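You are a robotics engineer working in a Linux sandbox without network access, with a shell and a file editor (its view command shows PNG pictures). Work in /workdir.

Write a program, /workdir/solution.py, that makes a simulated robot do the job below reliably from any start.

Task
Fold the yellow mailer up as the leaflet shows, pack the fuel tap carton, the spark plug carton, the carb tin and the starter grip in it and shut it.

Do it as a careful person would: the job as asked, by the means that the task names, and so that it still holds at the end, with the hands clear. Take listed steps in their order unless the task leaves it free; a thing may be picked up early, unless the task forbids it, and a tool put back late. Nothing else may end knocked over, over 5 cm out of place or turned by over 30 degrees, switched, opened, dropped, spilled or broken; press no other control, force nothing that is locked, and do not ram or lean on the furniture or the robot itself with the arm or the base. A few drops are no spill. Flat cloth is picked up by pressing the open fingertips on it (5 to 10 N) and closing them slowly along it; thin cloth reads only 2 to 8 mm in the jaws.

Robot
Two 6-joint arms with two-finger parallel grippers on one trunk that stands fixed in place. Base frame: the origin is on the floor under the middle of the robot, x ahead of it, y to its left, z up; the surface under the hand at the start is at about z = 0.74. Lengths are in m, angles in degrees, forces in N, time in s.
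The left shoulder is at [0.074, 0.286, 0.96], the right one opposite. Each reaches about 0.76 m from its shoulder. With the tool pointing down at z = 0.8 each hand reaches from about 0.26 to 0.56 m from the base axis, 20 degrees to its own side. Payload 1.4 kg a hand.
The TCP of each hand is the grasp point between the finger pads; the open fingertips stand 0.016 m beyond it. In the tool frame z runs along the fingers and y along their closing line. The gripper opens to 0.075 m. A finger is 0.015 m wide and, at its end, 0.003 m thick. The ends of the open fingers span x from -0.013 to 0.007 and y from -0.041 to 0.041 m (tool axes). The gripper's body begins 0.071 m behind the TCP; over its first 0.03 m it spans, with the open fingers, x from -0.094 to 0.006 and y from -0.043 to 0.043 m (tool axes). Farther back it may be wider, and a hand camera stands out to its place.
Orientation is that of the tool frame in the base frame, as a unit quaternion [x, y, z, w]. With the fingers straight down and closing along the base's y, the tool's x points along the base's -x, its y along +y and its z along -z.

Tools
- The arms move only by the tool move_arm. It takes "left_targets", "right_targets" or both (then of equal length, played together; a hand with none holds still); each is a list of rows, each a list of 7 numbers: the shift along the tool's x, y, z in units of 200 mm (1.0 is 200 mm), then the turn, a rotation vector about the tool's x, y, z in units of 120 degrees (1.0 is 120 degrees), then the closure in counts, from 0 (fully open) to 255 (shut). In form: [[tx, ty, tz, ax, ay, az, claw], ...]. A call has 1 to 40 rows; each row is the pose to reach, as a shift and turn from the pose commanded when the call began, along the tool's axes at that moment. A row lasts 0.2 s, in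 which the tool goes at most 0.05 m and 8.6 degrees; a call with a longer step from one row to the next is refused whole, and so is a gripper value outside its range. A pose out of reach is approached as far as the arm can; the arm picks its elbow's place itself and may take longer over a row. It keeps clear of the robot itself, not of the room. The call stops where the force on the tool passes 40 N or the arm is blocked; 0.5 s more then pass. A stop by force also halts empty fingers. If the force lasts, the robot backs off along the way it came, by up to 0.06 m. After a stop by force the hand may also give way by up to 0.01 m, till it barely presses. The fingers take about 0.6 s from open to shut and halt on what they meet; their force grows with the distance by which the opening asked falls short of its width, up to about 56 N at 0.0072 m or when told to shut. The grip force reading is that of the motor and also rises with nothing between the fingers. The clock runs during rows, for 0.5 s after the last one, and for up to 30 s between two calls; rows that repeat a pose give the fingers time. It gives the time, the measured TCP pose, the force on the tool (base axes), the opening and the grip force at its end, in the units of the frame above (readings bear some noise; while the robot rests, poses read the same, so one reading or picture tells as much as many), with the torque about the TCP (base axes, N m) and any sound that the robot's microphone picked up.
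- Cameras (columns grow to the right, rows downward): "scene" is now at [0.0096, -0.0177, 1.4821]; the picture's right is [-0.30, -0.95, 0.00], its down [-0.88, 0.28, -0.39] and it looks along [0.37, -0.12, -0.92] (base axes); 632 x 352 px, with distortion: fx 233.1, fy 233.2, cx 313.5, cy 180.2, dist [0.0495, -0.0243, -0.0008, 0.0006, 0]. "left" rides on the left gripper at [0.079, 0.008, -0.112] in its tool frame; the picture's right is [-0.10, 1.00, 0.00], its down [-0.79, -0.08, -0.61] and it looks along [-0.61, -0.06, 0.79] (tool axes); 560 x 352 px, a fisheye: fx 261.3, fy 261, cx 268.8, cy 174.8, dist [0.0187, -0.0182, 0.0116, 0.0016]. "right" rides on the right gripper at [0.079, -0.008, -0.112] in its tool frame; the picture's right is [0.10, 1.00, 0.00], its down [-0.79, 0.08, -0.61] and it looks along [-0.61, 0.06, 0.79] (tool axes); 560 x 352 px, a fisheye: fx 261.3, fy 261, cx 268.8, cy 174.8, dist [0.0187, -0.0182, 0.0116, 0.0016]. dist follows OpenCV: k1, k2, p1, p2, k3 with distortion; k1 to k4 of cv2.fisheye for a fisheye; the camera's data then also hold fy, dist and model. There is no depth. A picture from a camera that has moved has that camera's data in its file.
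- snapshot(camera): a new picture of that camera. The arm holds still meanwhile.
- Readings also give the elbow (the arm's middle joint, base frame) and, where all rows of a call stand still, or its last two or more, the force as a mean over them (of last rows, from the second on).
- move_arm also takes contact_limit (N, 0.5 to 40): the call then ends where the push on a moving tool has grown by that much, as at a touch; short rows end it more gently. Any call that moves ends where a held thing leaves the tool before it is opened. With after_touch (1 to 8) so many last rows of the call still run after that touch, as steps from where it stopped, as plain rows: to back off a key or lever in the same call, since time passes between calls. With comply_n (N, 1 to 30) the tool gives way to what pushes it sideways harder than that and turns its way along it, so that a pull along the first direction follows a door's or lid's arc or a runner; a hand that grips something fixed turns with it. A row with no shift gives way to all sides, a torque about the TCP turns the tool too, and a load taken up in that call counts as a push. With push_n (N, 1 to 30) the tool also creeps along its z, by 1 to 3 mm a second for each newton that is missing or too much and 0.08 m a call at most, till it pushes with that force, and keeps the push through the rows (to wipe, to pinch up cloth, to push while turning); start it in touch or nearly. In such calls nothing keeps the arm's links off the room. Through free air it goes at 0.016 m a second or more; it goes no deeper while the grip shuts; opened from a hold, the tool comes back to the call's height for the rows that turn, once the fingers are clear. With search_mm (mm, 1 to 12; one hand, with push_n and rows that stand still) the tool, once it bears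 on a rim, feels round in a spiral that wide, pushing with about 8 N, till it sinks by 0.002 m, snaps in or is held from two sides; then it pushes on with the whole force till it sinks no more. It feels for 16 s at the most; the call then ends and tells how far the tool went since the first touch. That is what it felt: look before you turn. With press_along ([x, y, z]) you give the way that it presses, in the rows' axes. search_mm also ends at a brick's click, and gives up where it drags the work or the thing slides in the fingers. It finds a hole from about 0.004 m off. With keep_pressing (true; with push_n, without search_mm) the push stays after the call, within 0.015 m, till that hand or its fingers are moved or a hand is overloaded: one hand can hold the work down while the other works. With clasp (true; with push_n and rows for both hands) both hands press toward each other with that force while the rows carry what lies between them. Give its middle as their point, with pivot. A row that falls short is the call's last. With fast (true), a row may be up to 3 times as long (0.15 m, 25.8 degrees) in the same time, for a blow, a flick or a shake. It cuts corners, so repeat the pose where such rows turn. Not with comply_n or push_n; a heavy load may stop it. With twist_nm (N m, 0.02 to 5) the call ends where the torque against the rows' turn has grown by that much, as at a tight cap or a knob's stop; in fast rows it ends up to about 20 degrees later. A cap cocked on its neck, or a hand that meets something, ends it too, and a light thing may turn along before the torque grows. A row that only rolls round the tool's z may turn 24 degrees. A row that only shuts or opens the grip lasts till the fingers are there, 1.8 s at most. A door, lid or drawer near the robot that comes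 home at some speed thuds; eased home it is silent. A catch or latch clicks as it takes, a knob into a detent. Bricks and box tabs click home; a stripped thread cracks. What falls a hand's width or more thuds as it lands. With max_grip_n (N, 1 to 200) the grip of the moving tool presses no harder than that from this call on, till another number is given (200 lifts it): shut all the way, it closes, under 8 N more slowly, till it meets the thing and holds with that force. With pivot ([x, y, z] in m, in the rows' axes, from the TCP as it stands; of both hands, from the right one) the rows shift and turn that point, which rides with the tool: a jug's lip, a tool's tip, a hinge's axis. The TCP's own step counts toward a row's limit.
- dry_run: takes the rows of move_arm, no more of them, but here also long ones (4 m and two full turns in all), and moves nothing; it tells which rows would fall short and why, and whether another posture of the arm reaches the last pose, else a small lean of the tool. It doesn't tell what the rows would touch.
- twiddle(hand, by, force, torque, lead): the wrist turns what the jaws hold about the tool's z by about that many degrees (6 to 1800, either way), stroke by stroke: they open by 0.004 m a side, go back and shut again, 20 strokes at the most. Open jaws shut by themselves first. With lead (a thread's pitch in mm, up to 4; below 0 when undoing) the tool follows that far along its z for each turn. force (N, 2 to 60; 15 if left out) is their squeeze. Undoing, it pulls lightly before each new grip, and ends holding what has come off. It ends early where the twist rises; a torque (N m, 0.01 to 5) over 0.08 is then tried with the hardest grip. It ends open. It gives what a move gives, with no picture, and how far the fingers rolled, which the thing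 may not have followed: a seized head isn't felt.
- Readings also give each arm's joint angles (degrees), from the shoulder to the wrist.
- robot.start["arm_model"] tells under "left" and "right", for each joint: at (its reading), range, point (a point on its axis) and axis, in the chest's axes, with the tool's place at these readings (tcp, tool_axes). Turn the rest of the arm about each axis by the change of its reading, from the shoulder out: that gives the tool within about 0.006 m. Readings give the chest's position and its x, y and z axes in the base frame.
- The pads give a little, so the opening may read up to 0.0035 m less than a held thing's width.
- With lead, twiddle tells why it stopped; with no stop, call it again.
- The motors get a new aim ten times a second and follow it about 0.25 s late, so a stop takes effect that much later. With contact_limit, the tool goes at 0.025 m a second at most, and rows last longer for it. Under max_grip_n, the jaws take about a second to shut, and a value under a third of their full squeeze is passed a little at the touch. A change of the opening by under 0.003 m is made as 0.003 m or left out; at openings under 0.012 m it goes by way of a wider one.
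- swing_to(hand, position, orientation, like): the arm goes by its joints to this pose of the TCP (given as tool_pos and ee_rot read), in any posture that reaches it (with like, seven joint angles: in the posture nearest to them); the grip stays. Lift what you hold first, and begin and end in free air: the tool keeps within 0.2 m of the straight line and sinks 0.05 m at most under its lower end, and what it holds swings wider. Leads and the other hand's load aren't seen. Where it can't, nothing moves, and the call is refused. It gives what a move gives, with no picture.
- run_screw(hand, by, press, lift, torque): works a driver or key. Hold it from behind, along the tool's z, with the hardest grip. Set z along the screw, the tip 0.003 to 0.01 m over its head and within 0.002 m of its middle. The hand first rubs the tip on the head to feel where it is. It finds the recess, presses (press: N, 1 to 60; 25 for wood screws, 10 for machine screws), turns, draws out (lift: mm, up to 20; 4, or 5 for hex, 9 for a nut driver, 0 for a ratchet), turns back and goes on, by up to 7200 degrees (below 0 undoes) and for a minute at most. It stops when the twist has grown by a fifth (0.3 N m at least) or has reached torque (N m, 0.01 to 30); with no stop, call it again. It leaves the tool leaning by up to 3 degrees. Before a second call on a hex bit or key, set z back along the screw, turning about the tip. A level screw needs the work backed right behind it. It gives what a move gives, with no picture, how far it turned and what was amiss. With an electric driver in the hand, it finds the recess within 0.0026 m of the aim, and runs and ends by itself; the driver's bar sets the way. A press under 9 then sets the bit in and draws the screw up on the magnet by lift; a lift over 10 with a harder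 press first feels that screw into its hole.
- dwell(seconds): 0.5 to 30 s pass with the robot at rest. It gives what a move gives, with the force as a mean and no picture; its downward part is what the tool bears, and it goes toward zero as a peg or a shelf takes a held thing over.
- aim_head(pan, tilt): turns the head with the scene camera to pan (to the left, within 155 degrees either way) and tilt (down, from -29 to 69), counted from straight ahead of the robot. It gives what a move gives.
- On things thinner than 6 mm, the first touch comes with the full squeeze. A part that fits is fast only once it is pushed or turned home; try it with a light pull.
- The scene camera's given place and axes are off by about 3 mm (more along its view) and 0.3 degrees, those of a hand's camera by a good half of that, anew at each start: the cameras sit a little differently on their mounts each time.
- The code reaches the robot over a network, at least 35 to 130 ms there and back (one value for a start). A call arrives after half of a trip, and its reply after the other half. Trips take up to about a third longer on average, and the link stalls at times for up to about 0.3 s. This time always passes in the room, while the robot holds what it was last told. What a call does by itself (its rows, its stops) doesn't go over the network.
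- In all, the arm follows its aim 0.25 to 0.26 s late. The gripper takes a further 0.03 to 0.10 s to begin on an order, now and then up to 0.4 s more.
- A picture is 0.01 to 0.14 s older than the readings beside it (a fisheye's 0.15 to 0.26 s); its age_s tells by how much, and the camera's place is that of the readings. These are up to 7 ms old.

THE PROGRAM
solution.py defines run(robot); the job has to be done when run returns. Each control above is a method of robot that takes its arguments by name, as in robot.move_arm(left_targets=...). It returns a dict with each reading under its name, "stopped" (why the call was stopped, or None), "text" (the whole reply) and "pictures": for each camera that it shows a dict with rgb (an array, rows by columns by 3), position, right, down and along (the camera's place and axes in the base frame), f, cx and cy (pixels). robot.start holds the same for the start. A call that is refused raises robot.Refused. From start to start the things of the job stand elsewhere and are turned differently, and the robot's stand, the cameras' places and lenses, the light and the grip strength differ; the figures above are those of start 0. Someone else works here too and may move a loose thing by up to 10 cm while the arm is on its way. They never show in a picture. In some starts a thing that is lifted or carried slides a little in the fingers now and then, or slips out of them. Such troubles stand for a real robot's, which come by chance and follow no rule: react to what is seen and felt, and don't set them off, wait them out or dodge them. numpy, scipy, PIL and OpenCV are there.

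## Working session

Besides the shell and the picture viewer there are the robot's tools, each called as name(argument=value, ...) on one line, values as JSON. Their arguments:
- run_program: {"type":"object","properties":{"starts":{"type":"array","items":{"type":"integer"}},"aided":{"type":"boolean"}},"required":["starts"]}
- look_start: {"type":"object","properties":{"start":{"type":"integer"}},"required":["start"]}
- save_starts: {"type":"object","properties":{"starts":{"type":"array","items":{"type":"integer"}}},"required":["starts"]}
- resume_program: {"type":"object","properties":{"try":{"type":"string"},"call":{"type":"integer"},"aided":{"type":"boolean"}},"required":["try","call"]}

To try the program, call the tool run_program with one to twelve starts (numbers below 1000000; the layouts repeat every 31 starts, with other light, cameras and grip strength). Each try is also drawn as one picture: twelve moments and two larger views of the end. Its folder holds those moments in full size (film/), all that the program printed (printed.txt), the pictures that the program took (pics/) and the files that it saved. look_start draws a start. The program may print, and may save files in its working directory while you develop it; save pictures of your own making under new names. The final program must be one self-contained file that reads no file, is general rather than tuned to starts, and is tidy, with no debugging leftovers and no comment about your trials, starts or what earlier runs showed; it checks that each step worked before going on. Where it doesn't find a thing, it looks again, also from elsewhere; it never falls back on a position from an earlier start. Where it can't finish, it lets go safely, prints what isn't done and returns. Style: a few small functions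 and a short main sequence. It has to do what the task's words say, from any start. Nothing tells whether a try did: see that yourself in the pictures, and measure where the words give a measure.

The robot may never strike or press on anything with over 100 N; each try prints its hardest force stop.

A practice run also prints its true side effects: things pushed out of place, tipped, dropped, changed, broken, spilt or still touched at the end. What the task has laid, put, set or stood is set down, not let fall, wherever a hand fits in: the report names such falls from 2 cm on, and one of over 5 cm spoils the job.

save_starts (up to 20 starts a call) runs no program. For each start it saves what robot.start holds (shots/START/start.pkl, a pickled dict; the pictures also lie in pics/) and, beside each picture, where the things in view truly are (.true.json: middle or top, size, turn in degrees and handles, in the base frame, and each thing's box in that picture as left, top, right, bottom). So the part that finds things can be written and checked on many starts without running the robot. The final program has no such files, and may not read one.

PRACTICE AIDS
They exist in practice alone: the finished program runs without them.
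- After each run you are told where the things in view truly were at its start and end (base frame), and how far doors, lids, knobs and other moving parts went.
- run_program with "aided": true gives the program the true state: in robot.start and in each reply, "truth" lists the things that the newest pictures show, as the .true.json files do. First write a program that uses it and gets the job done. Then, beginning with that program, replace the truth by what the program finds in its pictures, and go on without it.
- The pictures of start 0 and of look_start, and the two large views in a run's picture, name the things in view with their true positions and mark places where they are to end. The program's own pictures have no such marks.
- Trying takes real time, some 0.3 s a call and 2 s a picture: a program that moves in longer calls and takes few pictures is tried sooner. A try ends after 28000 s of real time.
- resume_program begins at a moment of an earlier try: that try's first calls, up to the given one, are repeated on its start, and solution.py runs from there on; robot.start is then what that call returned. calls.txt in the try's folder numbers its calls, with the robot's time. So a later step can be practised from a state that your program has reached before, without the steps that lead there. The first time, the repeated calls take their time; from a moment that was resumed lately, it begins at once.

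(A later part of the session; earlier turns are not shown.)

```bash
cd /workdir; wc -l s/*.py; cat m.py; cat s/a_geom.py s/b_arm.py
```

```text
   78 s/a_geom.py
  135 s/b_arm.py
   42 s/c_box.py
  233 s/d_eye.py
  180 s/e_rig.py
  191 s/f_items.py
  264 s/g_flat.py
  225 s/h_walls.py
  138 s/i_shut.py
   80 s/j_main.py
  126 s/z_dev.py
 1692 total
FROM='080_start2'
def follow(self, side, *way, gain=1):
        lead = np.zeros(3)
        for i,point in enumerate(way):
            self.go(side, point._replace(pose=shift(*lead) @ point.pose), pace=5)
            log('e',I(self.where(side)-point.pose[:3,3]))
            lead = np.clip(lead + gain * (point.pose[:3, 3] - self.where(side)), -25, 25)
            self.peek('scene','left','right')
            for a in {4:(91,89,87,85,83),5:(85,87,89,91)}.get(i,()):
                self.go(LEFT,on_front(a,press=10),pace=4); log('cmd',a); self.said['front']=0; self.peek('scene','left','right')
Rig.follow=follow
def run(robot): dev_run(robot,STEPS[:12])
import itertools
import re
from collections import namedtuple
from contextlib import suppress
from functools import partial

import cv2
import numpy as np
from scipy import ndimage
from scipy.linalg import block_diag
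from scipy.spatial.transform import Rotation

# Lengths are in mm and angles in degrees; a pose is a 4x4 matrix.
EX, EY, EZ = np.eye(3)
SIDE = {'left': 1, 'right': -1}
BOTH = LEFT, RIGHT = 1, -1


class Trouble(Exception):
    """A step did not work."""


def unit(v):
    v = np.asarray(v, float)
    return v / (np.linalg.norm(v, axis=-1, keepdims=True) + 1e-12)


def frame(rot=np.eye(3), at=(0, 0, 0)):
    pose = np.eye(4)
    pose[:3, :3], pose[:3, 3] = rot, at
    return pose


def shift(x=0, y=0, z=0):
    return frame(at=(x, y, z))


def turn(axis, angle, about=(0, 0, 0)):
    rot = cv2.Rodrigues(np.asarray(axis, float) * np.radians(angle))[0]
    return frame(rot, about - rot @ np.asarray(about, float))


def inv(pose):
    return frame(pose[:3, :3].T, -pose[:3, :3].T @ pose[:3, 3])


def apply(pose, points):
    return np.asarray(points, float) @ pose[:3, :3].T + pose[:3, 3]


def rotvec(rot):
    return Rotation.from_matrix(rot).as_rotvec(degrees=True)


def gap(a, b):
    """Shift and turn (a rotation vector) that take pose a to pose b."""
    return np.r_[b[:3, 3] - a[:3, 3], rotvec(b[:3, :3] @ a[:3, :3].T)]


def nudge(pose, step):
    return frame(turn(step[3:], 1)[:3, :3] @ pose[:3, :3], pose[:3, 3] + step[:3])


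def twist(axis, about, at):
    """What one degree about an axis does to a pose at a point."""
    return np.r_[np.radians(np.cross(axis, at - about)), axis]


def on_table(x, y, yaw=0):
    return shift(x, y, 740) @ turn(EZ, yaw)


def place_of(pose):
    """The x, y and yaw of something that lies on the table."""
    return np.r_[pose[:2, 3], np.degrees(np.arctan2(pose[1, 0], pose[0, 0]))]


TABLE = on_table(0, 0)


class Arm:
    """One arm's kinematics, and a model of how its true pose differs from its readings."""
    JOINTS = [0, 1, 3, 4, 5, 6]
    STIFFNESS = np.array([80, 80, 80, 10, 10, 10])
    MIDDLE = np.array([30, 40, 90, 40, 90, 0])
    # Expected size of: joint offsets, joint gains, sag per N m, base tilt, base shift, camera shift, camera turn.
    SPREAD = np.r_[0.7, 1.5, 1.5, 4, 1.5, 1.5, [0.5] * 6, 0.1, 0.15, 0.6, 0.6, 0.5, 1, 12, 4, 4, [1.5] * 3, [0.25] * 3]

    def __init__(self, start, name):
        model, chest = start['arm_model'][name], np.array(start['chest position'])
        self.name, self.side = name, SIDE[name]
        self.at, self.range, self.axes = (np.array(model[k])[self.JOINTS] for k in ('at', 'range', 'axis'))
        self.axes = unit(self.axes)
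        self.points = 1000 * (np.array(model['point'])[self.JOINTS] + chest)
        self.home = frame(Rotation.from_matrix(np.transpose(model['tool_axes'])).as_matrix(), 1000 * (model['tcp'] + chest))
        self.error = np.zeros(len(self.SPREAD))
        self.read(start)
        self.set_aim((self.q, np.zeros(3), self.width))
        self.mount = inv(self.reading) @ camera_pose(start['pictures'][name])

    def read(self, reply):
        name = self.name
        self.reading = frame(Rotation.from_quat(reply[name + '_ee_rot']).as_matrix(), 1000 * np.array(reply[name + '_tool_pos']))
        self.angles, self.width = list(reply[name + '_joint angles']), 1000 * reply[name + '_grip_width']
        self.q = self.solve(self.reading, np.array(self.angles)[self.JOINTS], self.nominal)[0]

    def nominal(self, q):
        """The tool's pose at these joint angles, with each joint's place and axis."""
        pose, points, axes = np.eye(4), [], []
        for point, axis, angle in zip(self.points, self.axes, q - self.at):
            points.append(apply(pose, point))
            axes.append(pose[:3, :3] @ axis)
            pose = pose @ turn(axis, angle, point)
        return pose @ self.home, np.array(points), np.array(axes)

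    def joint_terms(self, q):
        """How each offset, gain and sag coefficient enters the joint angles."""
        tool, points, axes = self.nominal(q)
        masses = np.array([1.4, 1.0, 0.8, 0.7])
        centres = np.array([points[1:3].mean(0), points[2:4].mean(0), points[3::2].mean(0), apply(tool, [0, 0, -110])])
        torque = [np.cross(masses[i:] @ (centres[i:] - points[i + 1]), -0.0098 * EZ) @ axes[i + 1] for i in range(4)]
        return np.c_[np.eye(6), np.diag((q - self.MIDDLE) / 57), np.eye(6)[:, 1:5] * torque]

    def actual(self, q):
        """Like nominal, for where the arm truly is at these readings."""
        error = self.error
        tool, points, axes = self.nominal(q + self.joint_terms(q) @ error[:16])
        base = shift(*error[18:21]) @ turn([*error[16:18], 0], 1, self.points[0])
        return base @ tool, apply(base, points), axes @ base[:3, :3].T

    def camera(self, q):
        """The hand camera's true pose, and its change with each term of the error."""
        tool, points, axes = self.actual(q)
        pose = tool @ self.mount @ nudge(np.eye(4), self.error[21:])
        at, rot = pose[:3, 3], pose[:3, :3]
        joints = np.array([twist(a, p, at) for a, p in zip(axes, points)]).T
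        return pose, np.c_[joints @ self.joint_terms(q), twist(EX, points[0], at), twist(EY, points[0], at),
                           np.eye(6)[:, :3], np.kron(np.eye(2), rot)]

    def solve(self, pose, q, forward):
        """Joint angles near q that give this pose, and by how much they miss it."""
        weight = np.array([1, 1, 1, 3, 3, 3])
        for _ in range(40):
            tool, points, axes = forward(q)
            miss = gap(tool, pose) * weight
            if np.linalg.norm(miss) < 0.03:
                break
            jac = np.c_[np.radians(np.cross(axes, tool[:3, 3] - points)), axes].T * weight[:, None]
            step = jac.T @ np.linalg.solve(jac @ jac.T + 0.01 * np.eye(6), miss)
            q = np.clip(q + step * min(1, 25 / np.abs(step).max()), *self.range.T)
        return q, np.linalg.norm(miss)

    def tips(self, q):
        return self.actual(q)[0] @ shift(z=16)

    def reach(self, tips, q, slack=15):
        """Joint angles near q that truly bring the fingertips to this pose; to get far, the hand may lean by slack."""
        axis = unit(np.cross(tips[:3, 2], tips[:3, 3] - self.points[1]))
        for lean in np.arange(0, slack + 1, 1.5):
            found, miss = self.solve(turn(axis, lean, tips[:3, 3]) @ tips @ shift(z=-16), q, self.actual)
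            if miss < 1 and found[2] > 18:
                return found
        raise Trouble(f'the {self.name} hand cannot reach {tips[:3, 3].round()}')

    def pressing(self, q, force):
        """The pose to command so that the soft joints push with this force at q, as far as they can without a stop."""
        tool, points, axes = self.actual(q)
        torque = np.cross(axes, apply(tool, [0, 0, 16]) - points) @ force / 1000
        bend = np.degrees(torque / self.STIFFNESS)
        trail = np.linalg.norm(np.radians(bend) @ np.cross(axes, tool[:3, 3] - points))
        return self.nominal(q + bend * 108 / max(trail, 108))[0]

    def set_aim(self, aim):
        self.aim, self.command = aim, self.pressing(*aim[:2])

    def targets(self, aims):
        """The rows of move_arm for these aims."""
        steps = [(inv(self.command) @ self.pressing(q, force), opening) for q, force, opening in aims]
        return [np.r_[step[:3, 3] / 200, rotvec(step[:3, :3]) / 120, np.clip(255 - 3.4 * opening, 0, 255)].tolist()
                for step, opening in steps]

    # Balls (x, y, z, radius) that outline a finger, half of the hand, the wrist and the forearm.
    BALLS = [np.array(b, float) for b in (
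        [(8, 5, 14, 4), (4, 14, -5, 5), (8, 17, -36, 9), (-27, 13, -23, 6), (-62, 26, -53, 8), (4, 22, -64, 11), (-93, 19, -72, 9)],
        [(-88, 29, -97, 9), (-6, 44, -91, 8), (-50, 36, -110, 12), (-43, 0, -140, 28), (-44, 0, -175, 33),
         (104, 6, -120, 9), (90, 6, -136, 11), (80, 8, -112, 10), (48, 0, -108, 11)],
        [(73, -12, -3, 24), (68, -12, 32, 23), (2, 16, 56, 34), (9, -17, 54, 36), (-64, 6, -5, 26)],
        [(-20, 0, 13, 44), (18, 0, 50, 35), (12, 0, 100, 37), (20, 0, 150, 35), (20, 0, 200, 35)])]

    def outline(self, joints, opening):
        """Balls that outline the hand, wrist and forearm, from the result of nominal or actual."""
        tool, points, axes = joints
        wrist, mirror = apply(tool, [-44, 0, -166]), np.diag([1, -1, 1, 1])
        back, fore = unit(points[3] - wrist), unit(points[2] - points[3])
        finger = shift(0, opening / 2)
        frames = [(tool @ finger, 0), (tool @ mirror @ finger, 0), (tool, 1), (tool @ mirror, 1),
                  (frame(np.c_[axes[4], axes[3], back], wrist), 2), (frame(np.c_[np.cross(axes[3], fore), axes[3], fore], points[3]), 3)]
        return np.vstack([np.c_[apply(f, self.BALLS[i][:, :3]), self.BALLS[i][:, 3]] for f, i in frames])


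def apart(a, b):
    """The clearance between two sets of balls."""
    return (np.linalg.norm(a[:, None, :3] - b[:, :3], axis=2) - a[:, 3:] - b[:, 3]).min()


def off_stand(balls):
    """The clearance between balls and the beam that the arms stand on."""
    return (np.hypot(np.maximum(balls[:, 0] - 152, 0), balls[:, 2] - np.clip(balls[:, 2], 797, 863)) - balls[:, 3]).min()


def camera_pose(picture):
    axes = np.transpose([picture[k] for k in ('right', 'down', 'along')])
    return frame(Rotation.from_matrix(axes).as_matrix(), 1000 * np.asarray(picture['position']))
```

```bash
cd /workdir; cat s/c_box.py s/d_eye.py
```

```text
def mirrored(points):
    return [(x, -y) for x, y in points[::-1]]


def blank_panels():
    """Each panel's parent, a point on its crease, the way it extends from there, and its outline, in the flat blank.

    The blank's x runs from the front wall to the lid and its y to the left; side is 1 (left) or -1 (right).
    """
    def whole(half):
        return half + mirrored(half)

    panels = {'base': (None, None, None, whole([(66.5, 108.2), (-66.5, 108.2)])),
              'front': ('base', (-66.5, 0), -EX, whole([(-66.5, 104.9), (-129.5, 104.9), (-129.5, 12), (-121, 8.5), (-117.5, 0.1)])),
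              'back': ('base', (66.5, 0), EX, whole([(129.5, 104.9), (66.5, 104.9)])),
              'lid': ('back', (129.5, 0), EX, whole([(259.5, 97.4), (129.5, 97.4)])),
              'tuck': ('lid', (259.5, 0), EX, whole([(316.5, 74.5), (311.2, 87.2), (298.5, 92.5), (259.5, 92.5)]))}
    ear = [(126, 104.9), (126, 143), (110, 167.2), (74, 167.2), (70, 163), (70, 104.9)]
    inner = [(63.5, 178.1), (60.5, 238.3), (47, 238.3), (46, 241), (24.5, 241), (23.5, 238.3)]
    inner += [(-x, y) for x, y in inner[::-1]]
    wing = [(255, 97.4), (235, 151.5), (183, 151.5), (150, 128), (135, 110), (131, 97.4)]
    for side in (1, -1):
        for name, parent, crease, outline in (
                ('front ear', 'front', 104.9, [(-x, y) for x, y in ear[::-1]]), ('back ear', 'back', 104.9, ear),
                ('outer', 'base', 108.2, [(67, 108.2), (67, 171.2), (-67, 171.2), (-67, 108.2)]),
                ('top', ('outer', side), 171.2, [(65, 171.2), (65, 178.1), (-65, 178.1), (-65, 171.2)]),
                ('inner', ('top', side), 178.1, inner), ('wing', 'lid', 97.4, wing)):
            panels[name, side] = (parent, (0, side * crease), side * EY, outline if side > 0 else mirrored(outline))
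    return panels


PANELS = blank_panels()


def panel_poses(angles):
    """Where each panel of the flat blank goes when the creases stand at these angles."""
    poses = {'base': np.eye(4)}
    for name, (parent, crease, way, _) in list(PANELS.items())[1:]:
        poses[name] = poses[parent] @ turn(np.cross(way, EZ), angles.get(name, 0), (*crease, 1.5))
    return poses


class View:
    """A picture, sorted into yellow card, wood and the rest."""

    def __init__(self, picture):
        self.picture, self.pose = picture, camera_pose(picture)
        self.red, self.green, self.blue = np.log(cv2.GaussianBlur(picture['rgb'].astype(np.float32), (0, 0), 0.7) + 4).transpose(2, 0, 1)
        warmth = self.red - self.blue
        self.black = (self.red < 4.5) & (warmth < 2.65 - self.red / 2) & (warmth > -0.25) & (abs(self.red - self.green - 0.15) < 0.35)
        self.warm = (warmth > 0.45) & (self.red - self.green > -0.1) & (self.red > 3.1)
        self.yellow = 2.3 * self.green - 1.3 * self.red - self.blue - 0.44
        self.vote = (np.clip(5 * self.yellow, -1, 1) * (self.warm & ~self.black))[::2, ::2]
        self.hidden = np.zeros_like(self.warm)

    def hide(self, balls):
        """Marks the part of the picture that these balls span."""
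        ends = balls[:, None, :3] + 1.5 * balls[:, None, 3:] * np.r_[np.eye(3), -np.eye(3)]
        hull = cv2.convexHull(self.project(ends.reshape(-1, 3)).astype(np.int32))
        self.hidden = cv2.fillConvexPoly(np.uint8(self.hidden), hull, 1) > 0

    def project(self, points):
        x, y, z = np.moveaxis(apply(inv(self.pose), points), -1, 0)
        lens = self.picture
        if lens['model'] == 'fisheye':
            radius = np.hypot(x, y) + 1e-9
            angle = np.arctan2(radius, z)
            scale = angle * np.polyval([*lens['dist'][::-1], 1], np.minimum(angle, 1.3) ** 2) / radius
            u, v = x * scale, y * scale
        else:
            k1, k2, p1, p2, k3 = lens['dist']
            x, y = x / np.maximum(z, 1), y / np.maximum(z, 1)
            square = np.minimum(x * x + y * y, 3)
            scale = np.polyval([k3, k2, k1, 1], square)
            u, v = x * scale + 2 * p1 * x * y + p2 * (square + 2 * x * x), y * scale + p1 * (square + 2 * y * y) + 2 * p2 * x * y
        return np.stack([lens['f'] * u + lens['cx'], lens['fy'] * v + lens['cy']], -1)

    def silhouette(self, rims):
        """The mailer's panels drawn at half the picture's size."""
        mask = np.zeros(self.vote.shape, np.uint8)
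        for pixels in np.split(self.project(rims), RIM_ENDS):
            cv2.fillPoly(mask, [np.round(8 * pixels).astype(np.int32)], 1, shift=4)
        return mask

    def edges(self, rims, axes, reach):
        """Where the mailer's outline meets the wood: which rim points, their miss in pixels, and its change with their place."""
        middle = (rims + rims[RIM_NEXT]) / 2
        along = unit(rims[RIM_NEXT] - rims)
        pixels = self.project(middle)
        slopes = self.project(middle[:, None] + np.eye(3)) - pixels[:, None]
        normal = unit(np.einsum('ni,nij->nj', along, slopes)) @ [[0, 1], [-1, 0]]
        slope = np.einsum('nij,nj->ni', slopes, normal)
        outward = np.sign((np.cross(along, axes) * slope).sum(1))[:, None]
        normal, slope = normal * outward, slope * outward
        pixels = pixels + normal * 1.5 * np.abs((axes * slope).sum(1))[:, None]
        free = np.flatnonzero(sample(self.silhouette(rims), (pixels + 4 * normal) / 2, 0, 1) == 0)
        steps = np.arange(-reach - 3, reach + 4)
        line = pixels[free, None] + steps[:, None] * normal[free, None]
        yellow, warm = sample(self.yellow, line), sample(self.warm, line, 0)
        inside, before, after, outside = yellow[:, 1:-6], yellow[:, 3:-4], yellow[:, 4:-3], yellow[:, 6:-1]
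        found = (before > 0) & (after <= 0) & (inside > 0.05) & (outside < -0.05) & (inside - outside > 0.3)
        found &= warm[:, :-7] & warm[:, 4:-3] & warm[:, 7:]
        miss = np.where(found, steps[3:-4] + before / np.maximum(before - after, 1e-6), np.inf)
        miss = np.take_along_axis(miss, np.abs(miss).argmin(1)[:, None], 1)[:, 0]
        seen = np.isfinite(miss)
        return free[seen], miss[seen], slope[free[seen]]


def sample(image, pixels, order=1, beyond=0):
    return ndimage.map_coordinates(image, [pixels[..., 1], pixels[..., 0]], order=order, cval=beyond)


def rim(outline):
    corners = np.array(outline, float)
    return np.vstack([np.linspace(a, b, int(np.linalg.norm(b - a) / 7) + 1, endpoint=False)
                      for a, b in zip(corners, np.roll(corners, -1, 0))])


def lineage(name):
    return [] if name == 'base' else [name] + lineage(PANELS[name][0])


CREASES = list(PANELS)[1:]
RIMS = [np.pad(rim(panel[3]), ((0, 0), (0, 1)), constant_values=1.5) for panel in PANELS.values()]
RIM_PANEL = np.repeat(np.arange(len(RIMS)), [len(points) for points in RIMS])
RIM_ENDS = np.flatnonzero(np.diff(RIM_PANEL)) + 1
RIM_NEXT = np.concatenate([np.roll(part, -1) for part in np.split(np.arange(len(RIM_PANEL)), RIM_ENDS)])
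MOVED_BY = np.array([[crease in lineage(name) for crease in CREASES] for name in PANELS])[RIM_PANEL]


class Tracker:
    """A Kalman filter for the errors of both arms and of the scene camera, the mailer's place and its creases' angles.

    It fits the outline of the mailer's panels to that of the yellow card in the pictures.
    """
    ERRORS = {'left': slice(0, 27), 'right': slice(27, 54), 'scene': slice(54, 60)}
    PLACE, ANGLES = slice(60, 63), slice(63, 79)

    def __init__(self, arms):
        self.arms = {arm.name: arm for arm in arms}
        self.state = np.zeros(79)
        self.cov = np.diag(np.r_[Arm.SPREAD, Arm.SPREAD, 3, 3, 4, [0.3] * 3, np.zeros(19)] ** 2)
        for arm in arms:
            arm.error = self.state[self.ERRORS[arm.name]]

    @property
    def box(self):
        return on_table(*self.state[self.PLACE])

    @property
    def angles(self):
        return dict(zip(CREASES, self.state[self.ANGLES]))

    def expect(self, index, value, spread):
        """Forgets what was known of a part of the state."""
        self.state[index] = value
        self.cov[index], self.cov[:, index] = 0, 0
        self.cov[index, index] = np.diag(np.square(spread))

    def mailer(self):
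        """The panels' rim points with their normals, and a point on each crease with its axis."""
        poses = [self.box @ pose for pose in panel_poses(self.angles).values()]
        creases = [(apply(pose, (*at, 1.5)), pose[:3, :3] @ np.cross(way, EZ))
                   for pose, (_, at, way, _) in zip(poses[1:], list(PANELS.values())[1:])]
        return np.vstack(list(map(apply, poses, RIMS))), np.array(poses)[RIM_PANEL, :3, 2], np.array(creases)

    def camera(self, name, view):
        """The camera's true pose, and its change with each term of its error."""
        if name in self.arms:
            return self.arms[name].camera(self.arms[name].q)
        given = camera_pose(view.picture)
        return given @ nudge(np.eye(4), self.state[self.ERRORS[name]]), np.kron(np.eye(2), given[:3, :3])

    def score(self, views):
        rims = self.mailer()[0]
        return sum((view.silhouette(rims) * view.vote).sum() for view in views.values())

    def fit(self, views, reaches=(30, 24, 18, 12, 8, 6, 4, 3, 3)):
        """Brings the state into line with the pictures; gives its new covariance and the number of edge points that fit."""
        prior = np.r_[self.state, np.zeros(6 * len(views))]
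        state, wobble = prior.copy(), np.tile([0.8] * 3 + [0.2] * 3, len(views))
        certainty = np.linalg.inv(block_diag(self.cov + 1e-6 * np.eye(79), np.diag(wobble ** 2)))
        for reach in reaches:
            rims, normals, creases = self.mailer()
            matrix, vector, count = certainty.copy(), certainty @ (prior - state), 0
            for number, (name, view) in enumerate(views.items()):
                own = slice(79 + 6 * number, 85 + 6 * number)
                pose, change = self.camera(name, view)
                view.pose = nudge(pose, state[own])
                which, miss, slope = view.edges(rims, normals, reach if name in self.arms else max(3, reach // 2))
                points = (rims + rims[RIM_NEXT])[which] / 2
                jac = np.zeros((len(which), len(state)))
                jac[:, own] = -np.c_[slope, np.radians(np.cross(points - pose[:3, 3], slope))]
                jac[:, self.ERRORS[name]] = jac[:, own] @ change
                jac[:, self.PLACE] = np.c_[slope[:, :2], np.radians(np.cross(points - self.box[:3, 3], slope)[:, 2])]
                lever = np.cross(creases[:, 1], points[:, None] - creases[:, 0])
                jac[:, self.ANGLES] = np.radians(np.einsum('nci,ni->nc', lever, slope)) * MOVED_BY[which]
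                noise = 0.5 + (slope ** 2).sum(1) + (reach / 6) ** 2
                weight = 1 / (noise + miss ** 2)
                matrix += jac.T * weight @ jac
                vector += jac.T @ (weight * miss)
                count += (miss ** 2 < noise).sum()
            state += np.linalg.solve(matrix, vector)
            self.state[:] = state[:79]
        return np.linalg.inv(matrix)[:79, :79], count

    def scan(self, views, index, values, cost):
        """Sets terms of the state to those of the values that explain the pictures best."""
        scores = []
        for value in values:
            self.state[index] = value
            scores.append(self.score(views))
        self.state[index] = values[np.argmax(scores - cost)]

    def find(self, view):
        """Looks for the mailer all over the table in the scene picture."""
        card = ndimage.binary_opening(top_view(view, [view.yellow * view.warm], GRID)[0] > 0, iterations=2)
        blobs, count = ndimage.label(card)
        if not count:
            raise Trouble('the mailer is not in sight')
        spot = GRID[blobs == np.bincount(blobs[card]).argmax()].mean(0)[:2]
        self.scan({'scene': view}, self.PLACE, [(*spot - turn(EZ, yaw)[:2, 0] * ahead, yaw)
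                                                for yaw in range(-180, 180, 10) for ahead in (0, 30, 60, 90)], np.zeros(1))
        self.expect(self.PLACE, self.state[self.PLACE], (30, 30, 10))

    def misfit(self, views):
        """The share of the mailer's silhouette in which the pictures show bare wood."""
        rims = self.mailer()[0]
        votes = np.concatenate([view.vote[view.silhouette(rims) > 0] for view in views.values()])
        return (votes < -0.5).sum() / max(1, (votes != 0).sum())

    def calibrate(self, views):
        """Learns the errors of arms and cameras from pictures of the flat blank."""
        self.cov[self.PLACE, self.PLACE] += np.diag([0.01, 0.01, 0.001])
        self.cov, _ = self.fit(views)

    def track(self, views, box, expected, known):
        """Finds the mailer near this place, with creases near their expected angles, at their known ones, or as they were."""
        self.cov = np.zeros_like(self.cov)
        angles = list({**self.angles, **known, **expected}.values())
        self.expect(self.ANGLES, angles, [20 if name in expected else 0.1 if name in known else 2 for name in CREASES])
        self.expect(self.PLACE, place_of(box), (10, 10, 5))
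        self.settle(views, expected)
        if self.misfit(views) > 0.08:
            near, score = self.state.copy(), self.score(views)
            self.state[self.ANGLES] = angles
            self.find(views['scene'])
            self.settle(views, expected)
            if self.score(views) < 1.05 * score:
                self.state[:] = near

    def settle(self, views, expected):
        self.fit(views, (24, 16, 10))
        for index, name in enumerate(CREASES, self.ANGLES.start):
            if name in expected:
                values = np.arange(-10, 150, 5)
                self.scan(views, index, values, np.abs(values - expected[name]) / 2)
        self.fit(views, (12, 8, 6, 4, 3, 3))


def grid(x, y, length, width, step):
    """Points on the table round (x, y)."""
    rows, columns = np.mgrid[-length / 2:length / 2:step, -width / 2:width / 2:step]
    return np.stack([x + rows, y + columns, 0 * rows + TABLE[2, 3]], -1)


def top_view(view, images, points):
    """What these images of a view show at these points."""
    pixels = view.project(points)
    return np.array([sample(np.float32(image), pixels) for image in images])


GRID = grid(460, 0, 620, 1160, 3)
```

```bash
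cd /workdir; cat s/e_rig.py
```

```text
MIRROR = np.diag([1., -1, 1, 1])
Tip = namedtuple('Tip', 'pose opening force')


def tip(x, y, z, yaw=0, pitch=0, lean=0, opening=0, finger=0, force=(0, 0, 0)):
    """A way point of the right hand's fingertips; the left hand takes its mirror image.

    Pitch points the fingers away from the camera's side, lean towards +y. With finger (-1 or 1) the place is that of
    one open finger. Force (N) is what the tips are to push with.
    """
    pose = shift(x, y, z) @ turn(EZ, yaw) @ turn(EX, lean) @ turn(EY, 180 - pitch) @ shift(0, -finger * opening / 2)
    return Tip(pose, opening, np.array(force, float))


def moved(point, x=0, y=0, z=0, opening=None):
    """A way point shifted, and without its push."""
    return Tip(shift(x, y, z) @ point.pose, point.opening if opening is None else opening, np.zeros(3))


class Rig:
    """Moves the two arms through way points, and keeps what is known of the table."""

    def __init__(self, robot):
        self.robot = robot
        self.arms = {side: Arm(robot.start, name) for name, side in SIDE.items()}
        self.eye = Tracker(self.arms.values())
        self.box, self.angles = TABLE, self.eye.angles
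        self.places, self.room, self.edge, self.adrift = {}, None, None, set()
        self.holder, self.load, self.clicks = None, None, 0
        self.known, self.worked = {}, set()

    def call(self, control, **arguments):
        try:
            reply = getattr(self.robot, control)(**arguments)
        except self.robot.Refused as refusal:
            raise Trouble(f'{control} was refused: {refusal}') from refusal
        self.clicks += reply['text'].count('click')
        for arm in self.arms.values():
            arm.read(reply)
        return reply

    def place(self, side, point, base=None):
        """A way point, given in the mailer's frame or another, in the robot's frame."""
        base = self.box if base is None else base
        if side == LEFT:
            point = Tip(MIRROR @ point.pose @ MIRROR, point.opening, point.force * [1, -1, 1])
        return Tip(base @ point.pose, point.opening, base[:3, :3] @ point.force)

    def aim(self, side):
        """The way point that this hand was last sent to."""
        arm = self.arms[side]
        q, force, opening = arm.aim
        return self.place(side, Tip(inv(self.box) @ arm.tips(q), opening, force @ self.box[:3, :3]), np.eye(4))

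    def where(self, side):
        """The fingertips' place in the mailer's frame, mirrored for the left hand."""
        arm = self.arms[side]
        return (inv(self.box) @ arm.tips(arm.q))[:3, 3] * [1, -side, 1]

    def plan(self, ways, pace, straight):
        """For each row, each arm's joint angles, force and opening."""
        last = {side: self.arms[side].aim for side in ways}
        rows = []
        for points in zip(*ways.values()):
            goals = dict(zip(ways, points))
            ends = {side: self.arms[side].reach(goals[side].pose, last[side][0]) for side in ways}
            starts = {side: self.arms[side].tips(last[side][0]) for side in ways}
            count = 1
            for side, goal in goals.items():
                step = gap(starts[side], goal.pose)
                count = max(count, np.linalg.norm(step[:3]) / pace, np.linalg.norm(step[3:]) / min(6, pace),
                            np.abs(ends[side] - last[side][0]).max() / 6, np.linalg.norm(goal.force - last[side][1]) * 4 / pace)
            for share in np.linspace(0, 1, int(np.ceil(count)) + 1)[1:]:
                row = {}
                for side, goal in goals.items():
                    q, force, opening = (a + (b - a) * share for a, b in zip(last[side], (ends[side], goal.force, goal.opening)))
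                    if straight:
                        q = self.arms[side].reach(nudge(starts[side], gap(starts[side], goal.pose) * share), q)
                    row[side] = q, force, opening
                rows.append(row)
            last = rows[-1]
        return rows

    def play(self, rows, **options):
        """Sends the rows. A stop takes the push off both hands; where only something slid out of the jaws, they go on."""
        while rows:
            part = rows[:40]
            targets = {self.arms[side].name + '_targets': self.arms[side].targets([row[side] for row in part]) for side in part[0]}
            reply = self.call('move_arm', **targets, **options)
            stop = reply['stopped'] or ('out of reach' if 'as far as the arm can' in reply['text'] else '')
            at = re.search(r'row (\d+)', stop)
            done = min(int(at[1]), len(part)) if at else len(part)
            aims = {side: part[done - 1].get(side, arm.aim) for side, arm in self.arms.items()}
            for side, arm in self.arms.items():
                arm.set_aim((arm.q, np.zeros(3), aims[side][2]) if stop else aims[side])
            for side in BOTH if stop else ():
                self.anchor(side)
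            if stop and 'left the tool' not in stop:
                raise Trouble(f'the arm stopped: {stop}')
            if stop:
                self.play([{side: [a + (b - a) * share for a, b in zip(arm.aim, aims[side])] for side, arm in self.arms.items()}
                           for share in (0.25, 0.5, 0.75, 1)])
            rows = rows[done:]

    def move(self, ways, pace=8, base=None, straight=True, **options):
        """Takes the hands (a dict by side) through their way points, at pace mm a row."""
        ways = {side: [self.place(side, point, base) for point in way] for side, way in ways.items()}
        self.play(self.plan(ways, pace, straight), **options)

    def go(self, sides, *way, **options):
        """Takes one hand, or both as mirror images, along straight lines."""
        self.move({int(side): way for side in np.ravel(sides)}, **options)

    def travel(self, sides, *way, **options):
        self.go(sides, *way, pace=30, straight=False, **options)

    def lift(self, side, height=80):
        self.go(side, moved(self.aim(side)), moved(self.aim(side), z=height), pace=15)

    def park(self, sides=BOTH):
        """Takes hands to where their cameras overlook the mailer."""
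        self.travel(sides, tip(0, -275, 150, yaw=45, pitch=25, lean=10), base=on_table(350, self.box[1, 3]))
        for side in self.adrift.intersection(np.ravel(sides)):
            self.anchor(side)

    def anchor(self, side):
        """Sends a hand to its way point outright. Rows are relative, so a stop or a row that fell short leaves it off."""
        arm = self.arms[side]
        self.adrift.add(side)
        with suppress(Trouble):
            self.call('swing_to', hand=arm.name, position=(arm.command[:3, 3] / 1000).tolist(), like=arm.angles,
                      orientation=Rotation.from_matrix(arm.command[:3, :3]).as_quat().tolist())
            self.adrift.discard(side)

    def follow(self, side, *way, gain=1):
        """Takes a hand through way points, sending it on each time by as much as it has trailed them."""
        lead = np.zeros(3)
        for point in way:
            self.go(side, point._replace(pose=shift(*lead) @ point.pose), pace=5)
            lead = np.clip(lead + gain * (point.pose[:3, 3] - self.where(side)), -25, 25)

    def can_go(self, side, *way, base):
        """Whether the robot itself finds these way points within reach."""
        arm = self.arms[side]
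        aims = [row[side] for row in self.plan({side: [self.place(side, point, base) for point in way]}, 20, False)]
        return 'fall short' not in self.robot.dry_run(**{arm.name + '_targets': arm.targets(aims[::-1][::len(aims) // 40 + 1][::-1])})['text']

    def wait(self, seconds=0.5):
        self.call('dwell', seconds=seconds)

    def pictures(self, *cameras):
        self.wait()
        views = {name: View(self.robot.snapshot(camera=name)['pictures'][name]) for name in cameras}
        for name, view in views.items():
            view.pose = self.eye.camera(name, view)[0]
            if name in SIDE:
                arm = self.arms[SIDE[name]]
                for finger in np.split(arm.outline(arm.actual(arm.q), arm.aim[2])[:14], 2):
                    view.hide(finger)
        return views

    def look(self, expected=()):
        """Measures the mailer's place and angles; expected holds those of the creases that have been worked."""
        unloaded = [arm.name for arm in self.arms.values() if np.linalg.norm(arm.aim[1]) < 4]
        views = self.pictures('scene', *unloaded)
        self.worked.update(expected)
        self.eye.track(views, self.box, dict(expected), self.known)
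        self.box, self.angles = self.eye.box, self.eye.angles
        if self.eye.misfit(views) > 0.17:
            raise Trouble('the mailer does not look as it should')

    def look_afresh(self):
        self.look({name: self.angles[name] for name in self.worked if name not in self.known})

    def clearance(self, points):
        """How far these points lie from the leaflet and whatever else leans back at the far side of the table."""
        feet = points[:, :2] - np.outer(points[:, 2] - TABLE[2, 3], (0.3, 0))
        return ndimage.map_coordinates(self.room, (feet - GRID[0, 0, :2]).T / 3, order=1, mode='nearest')
```

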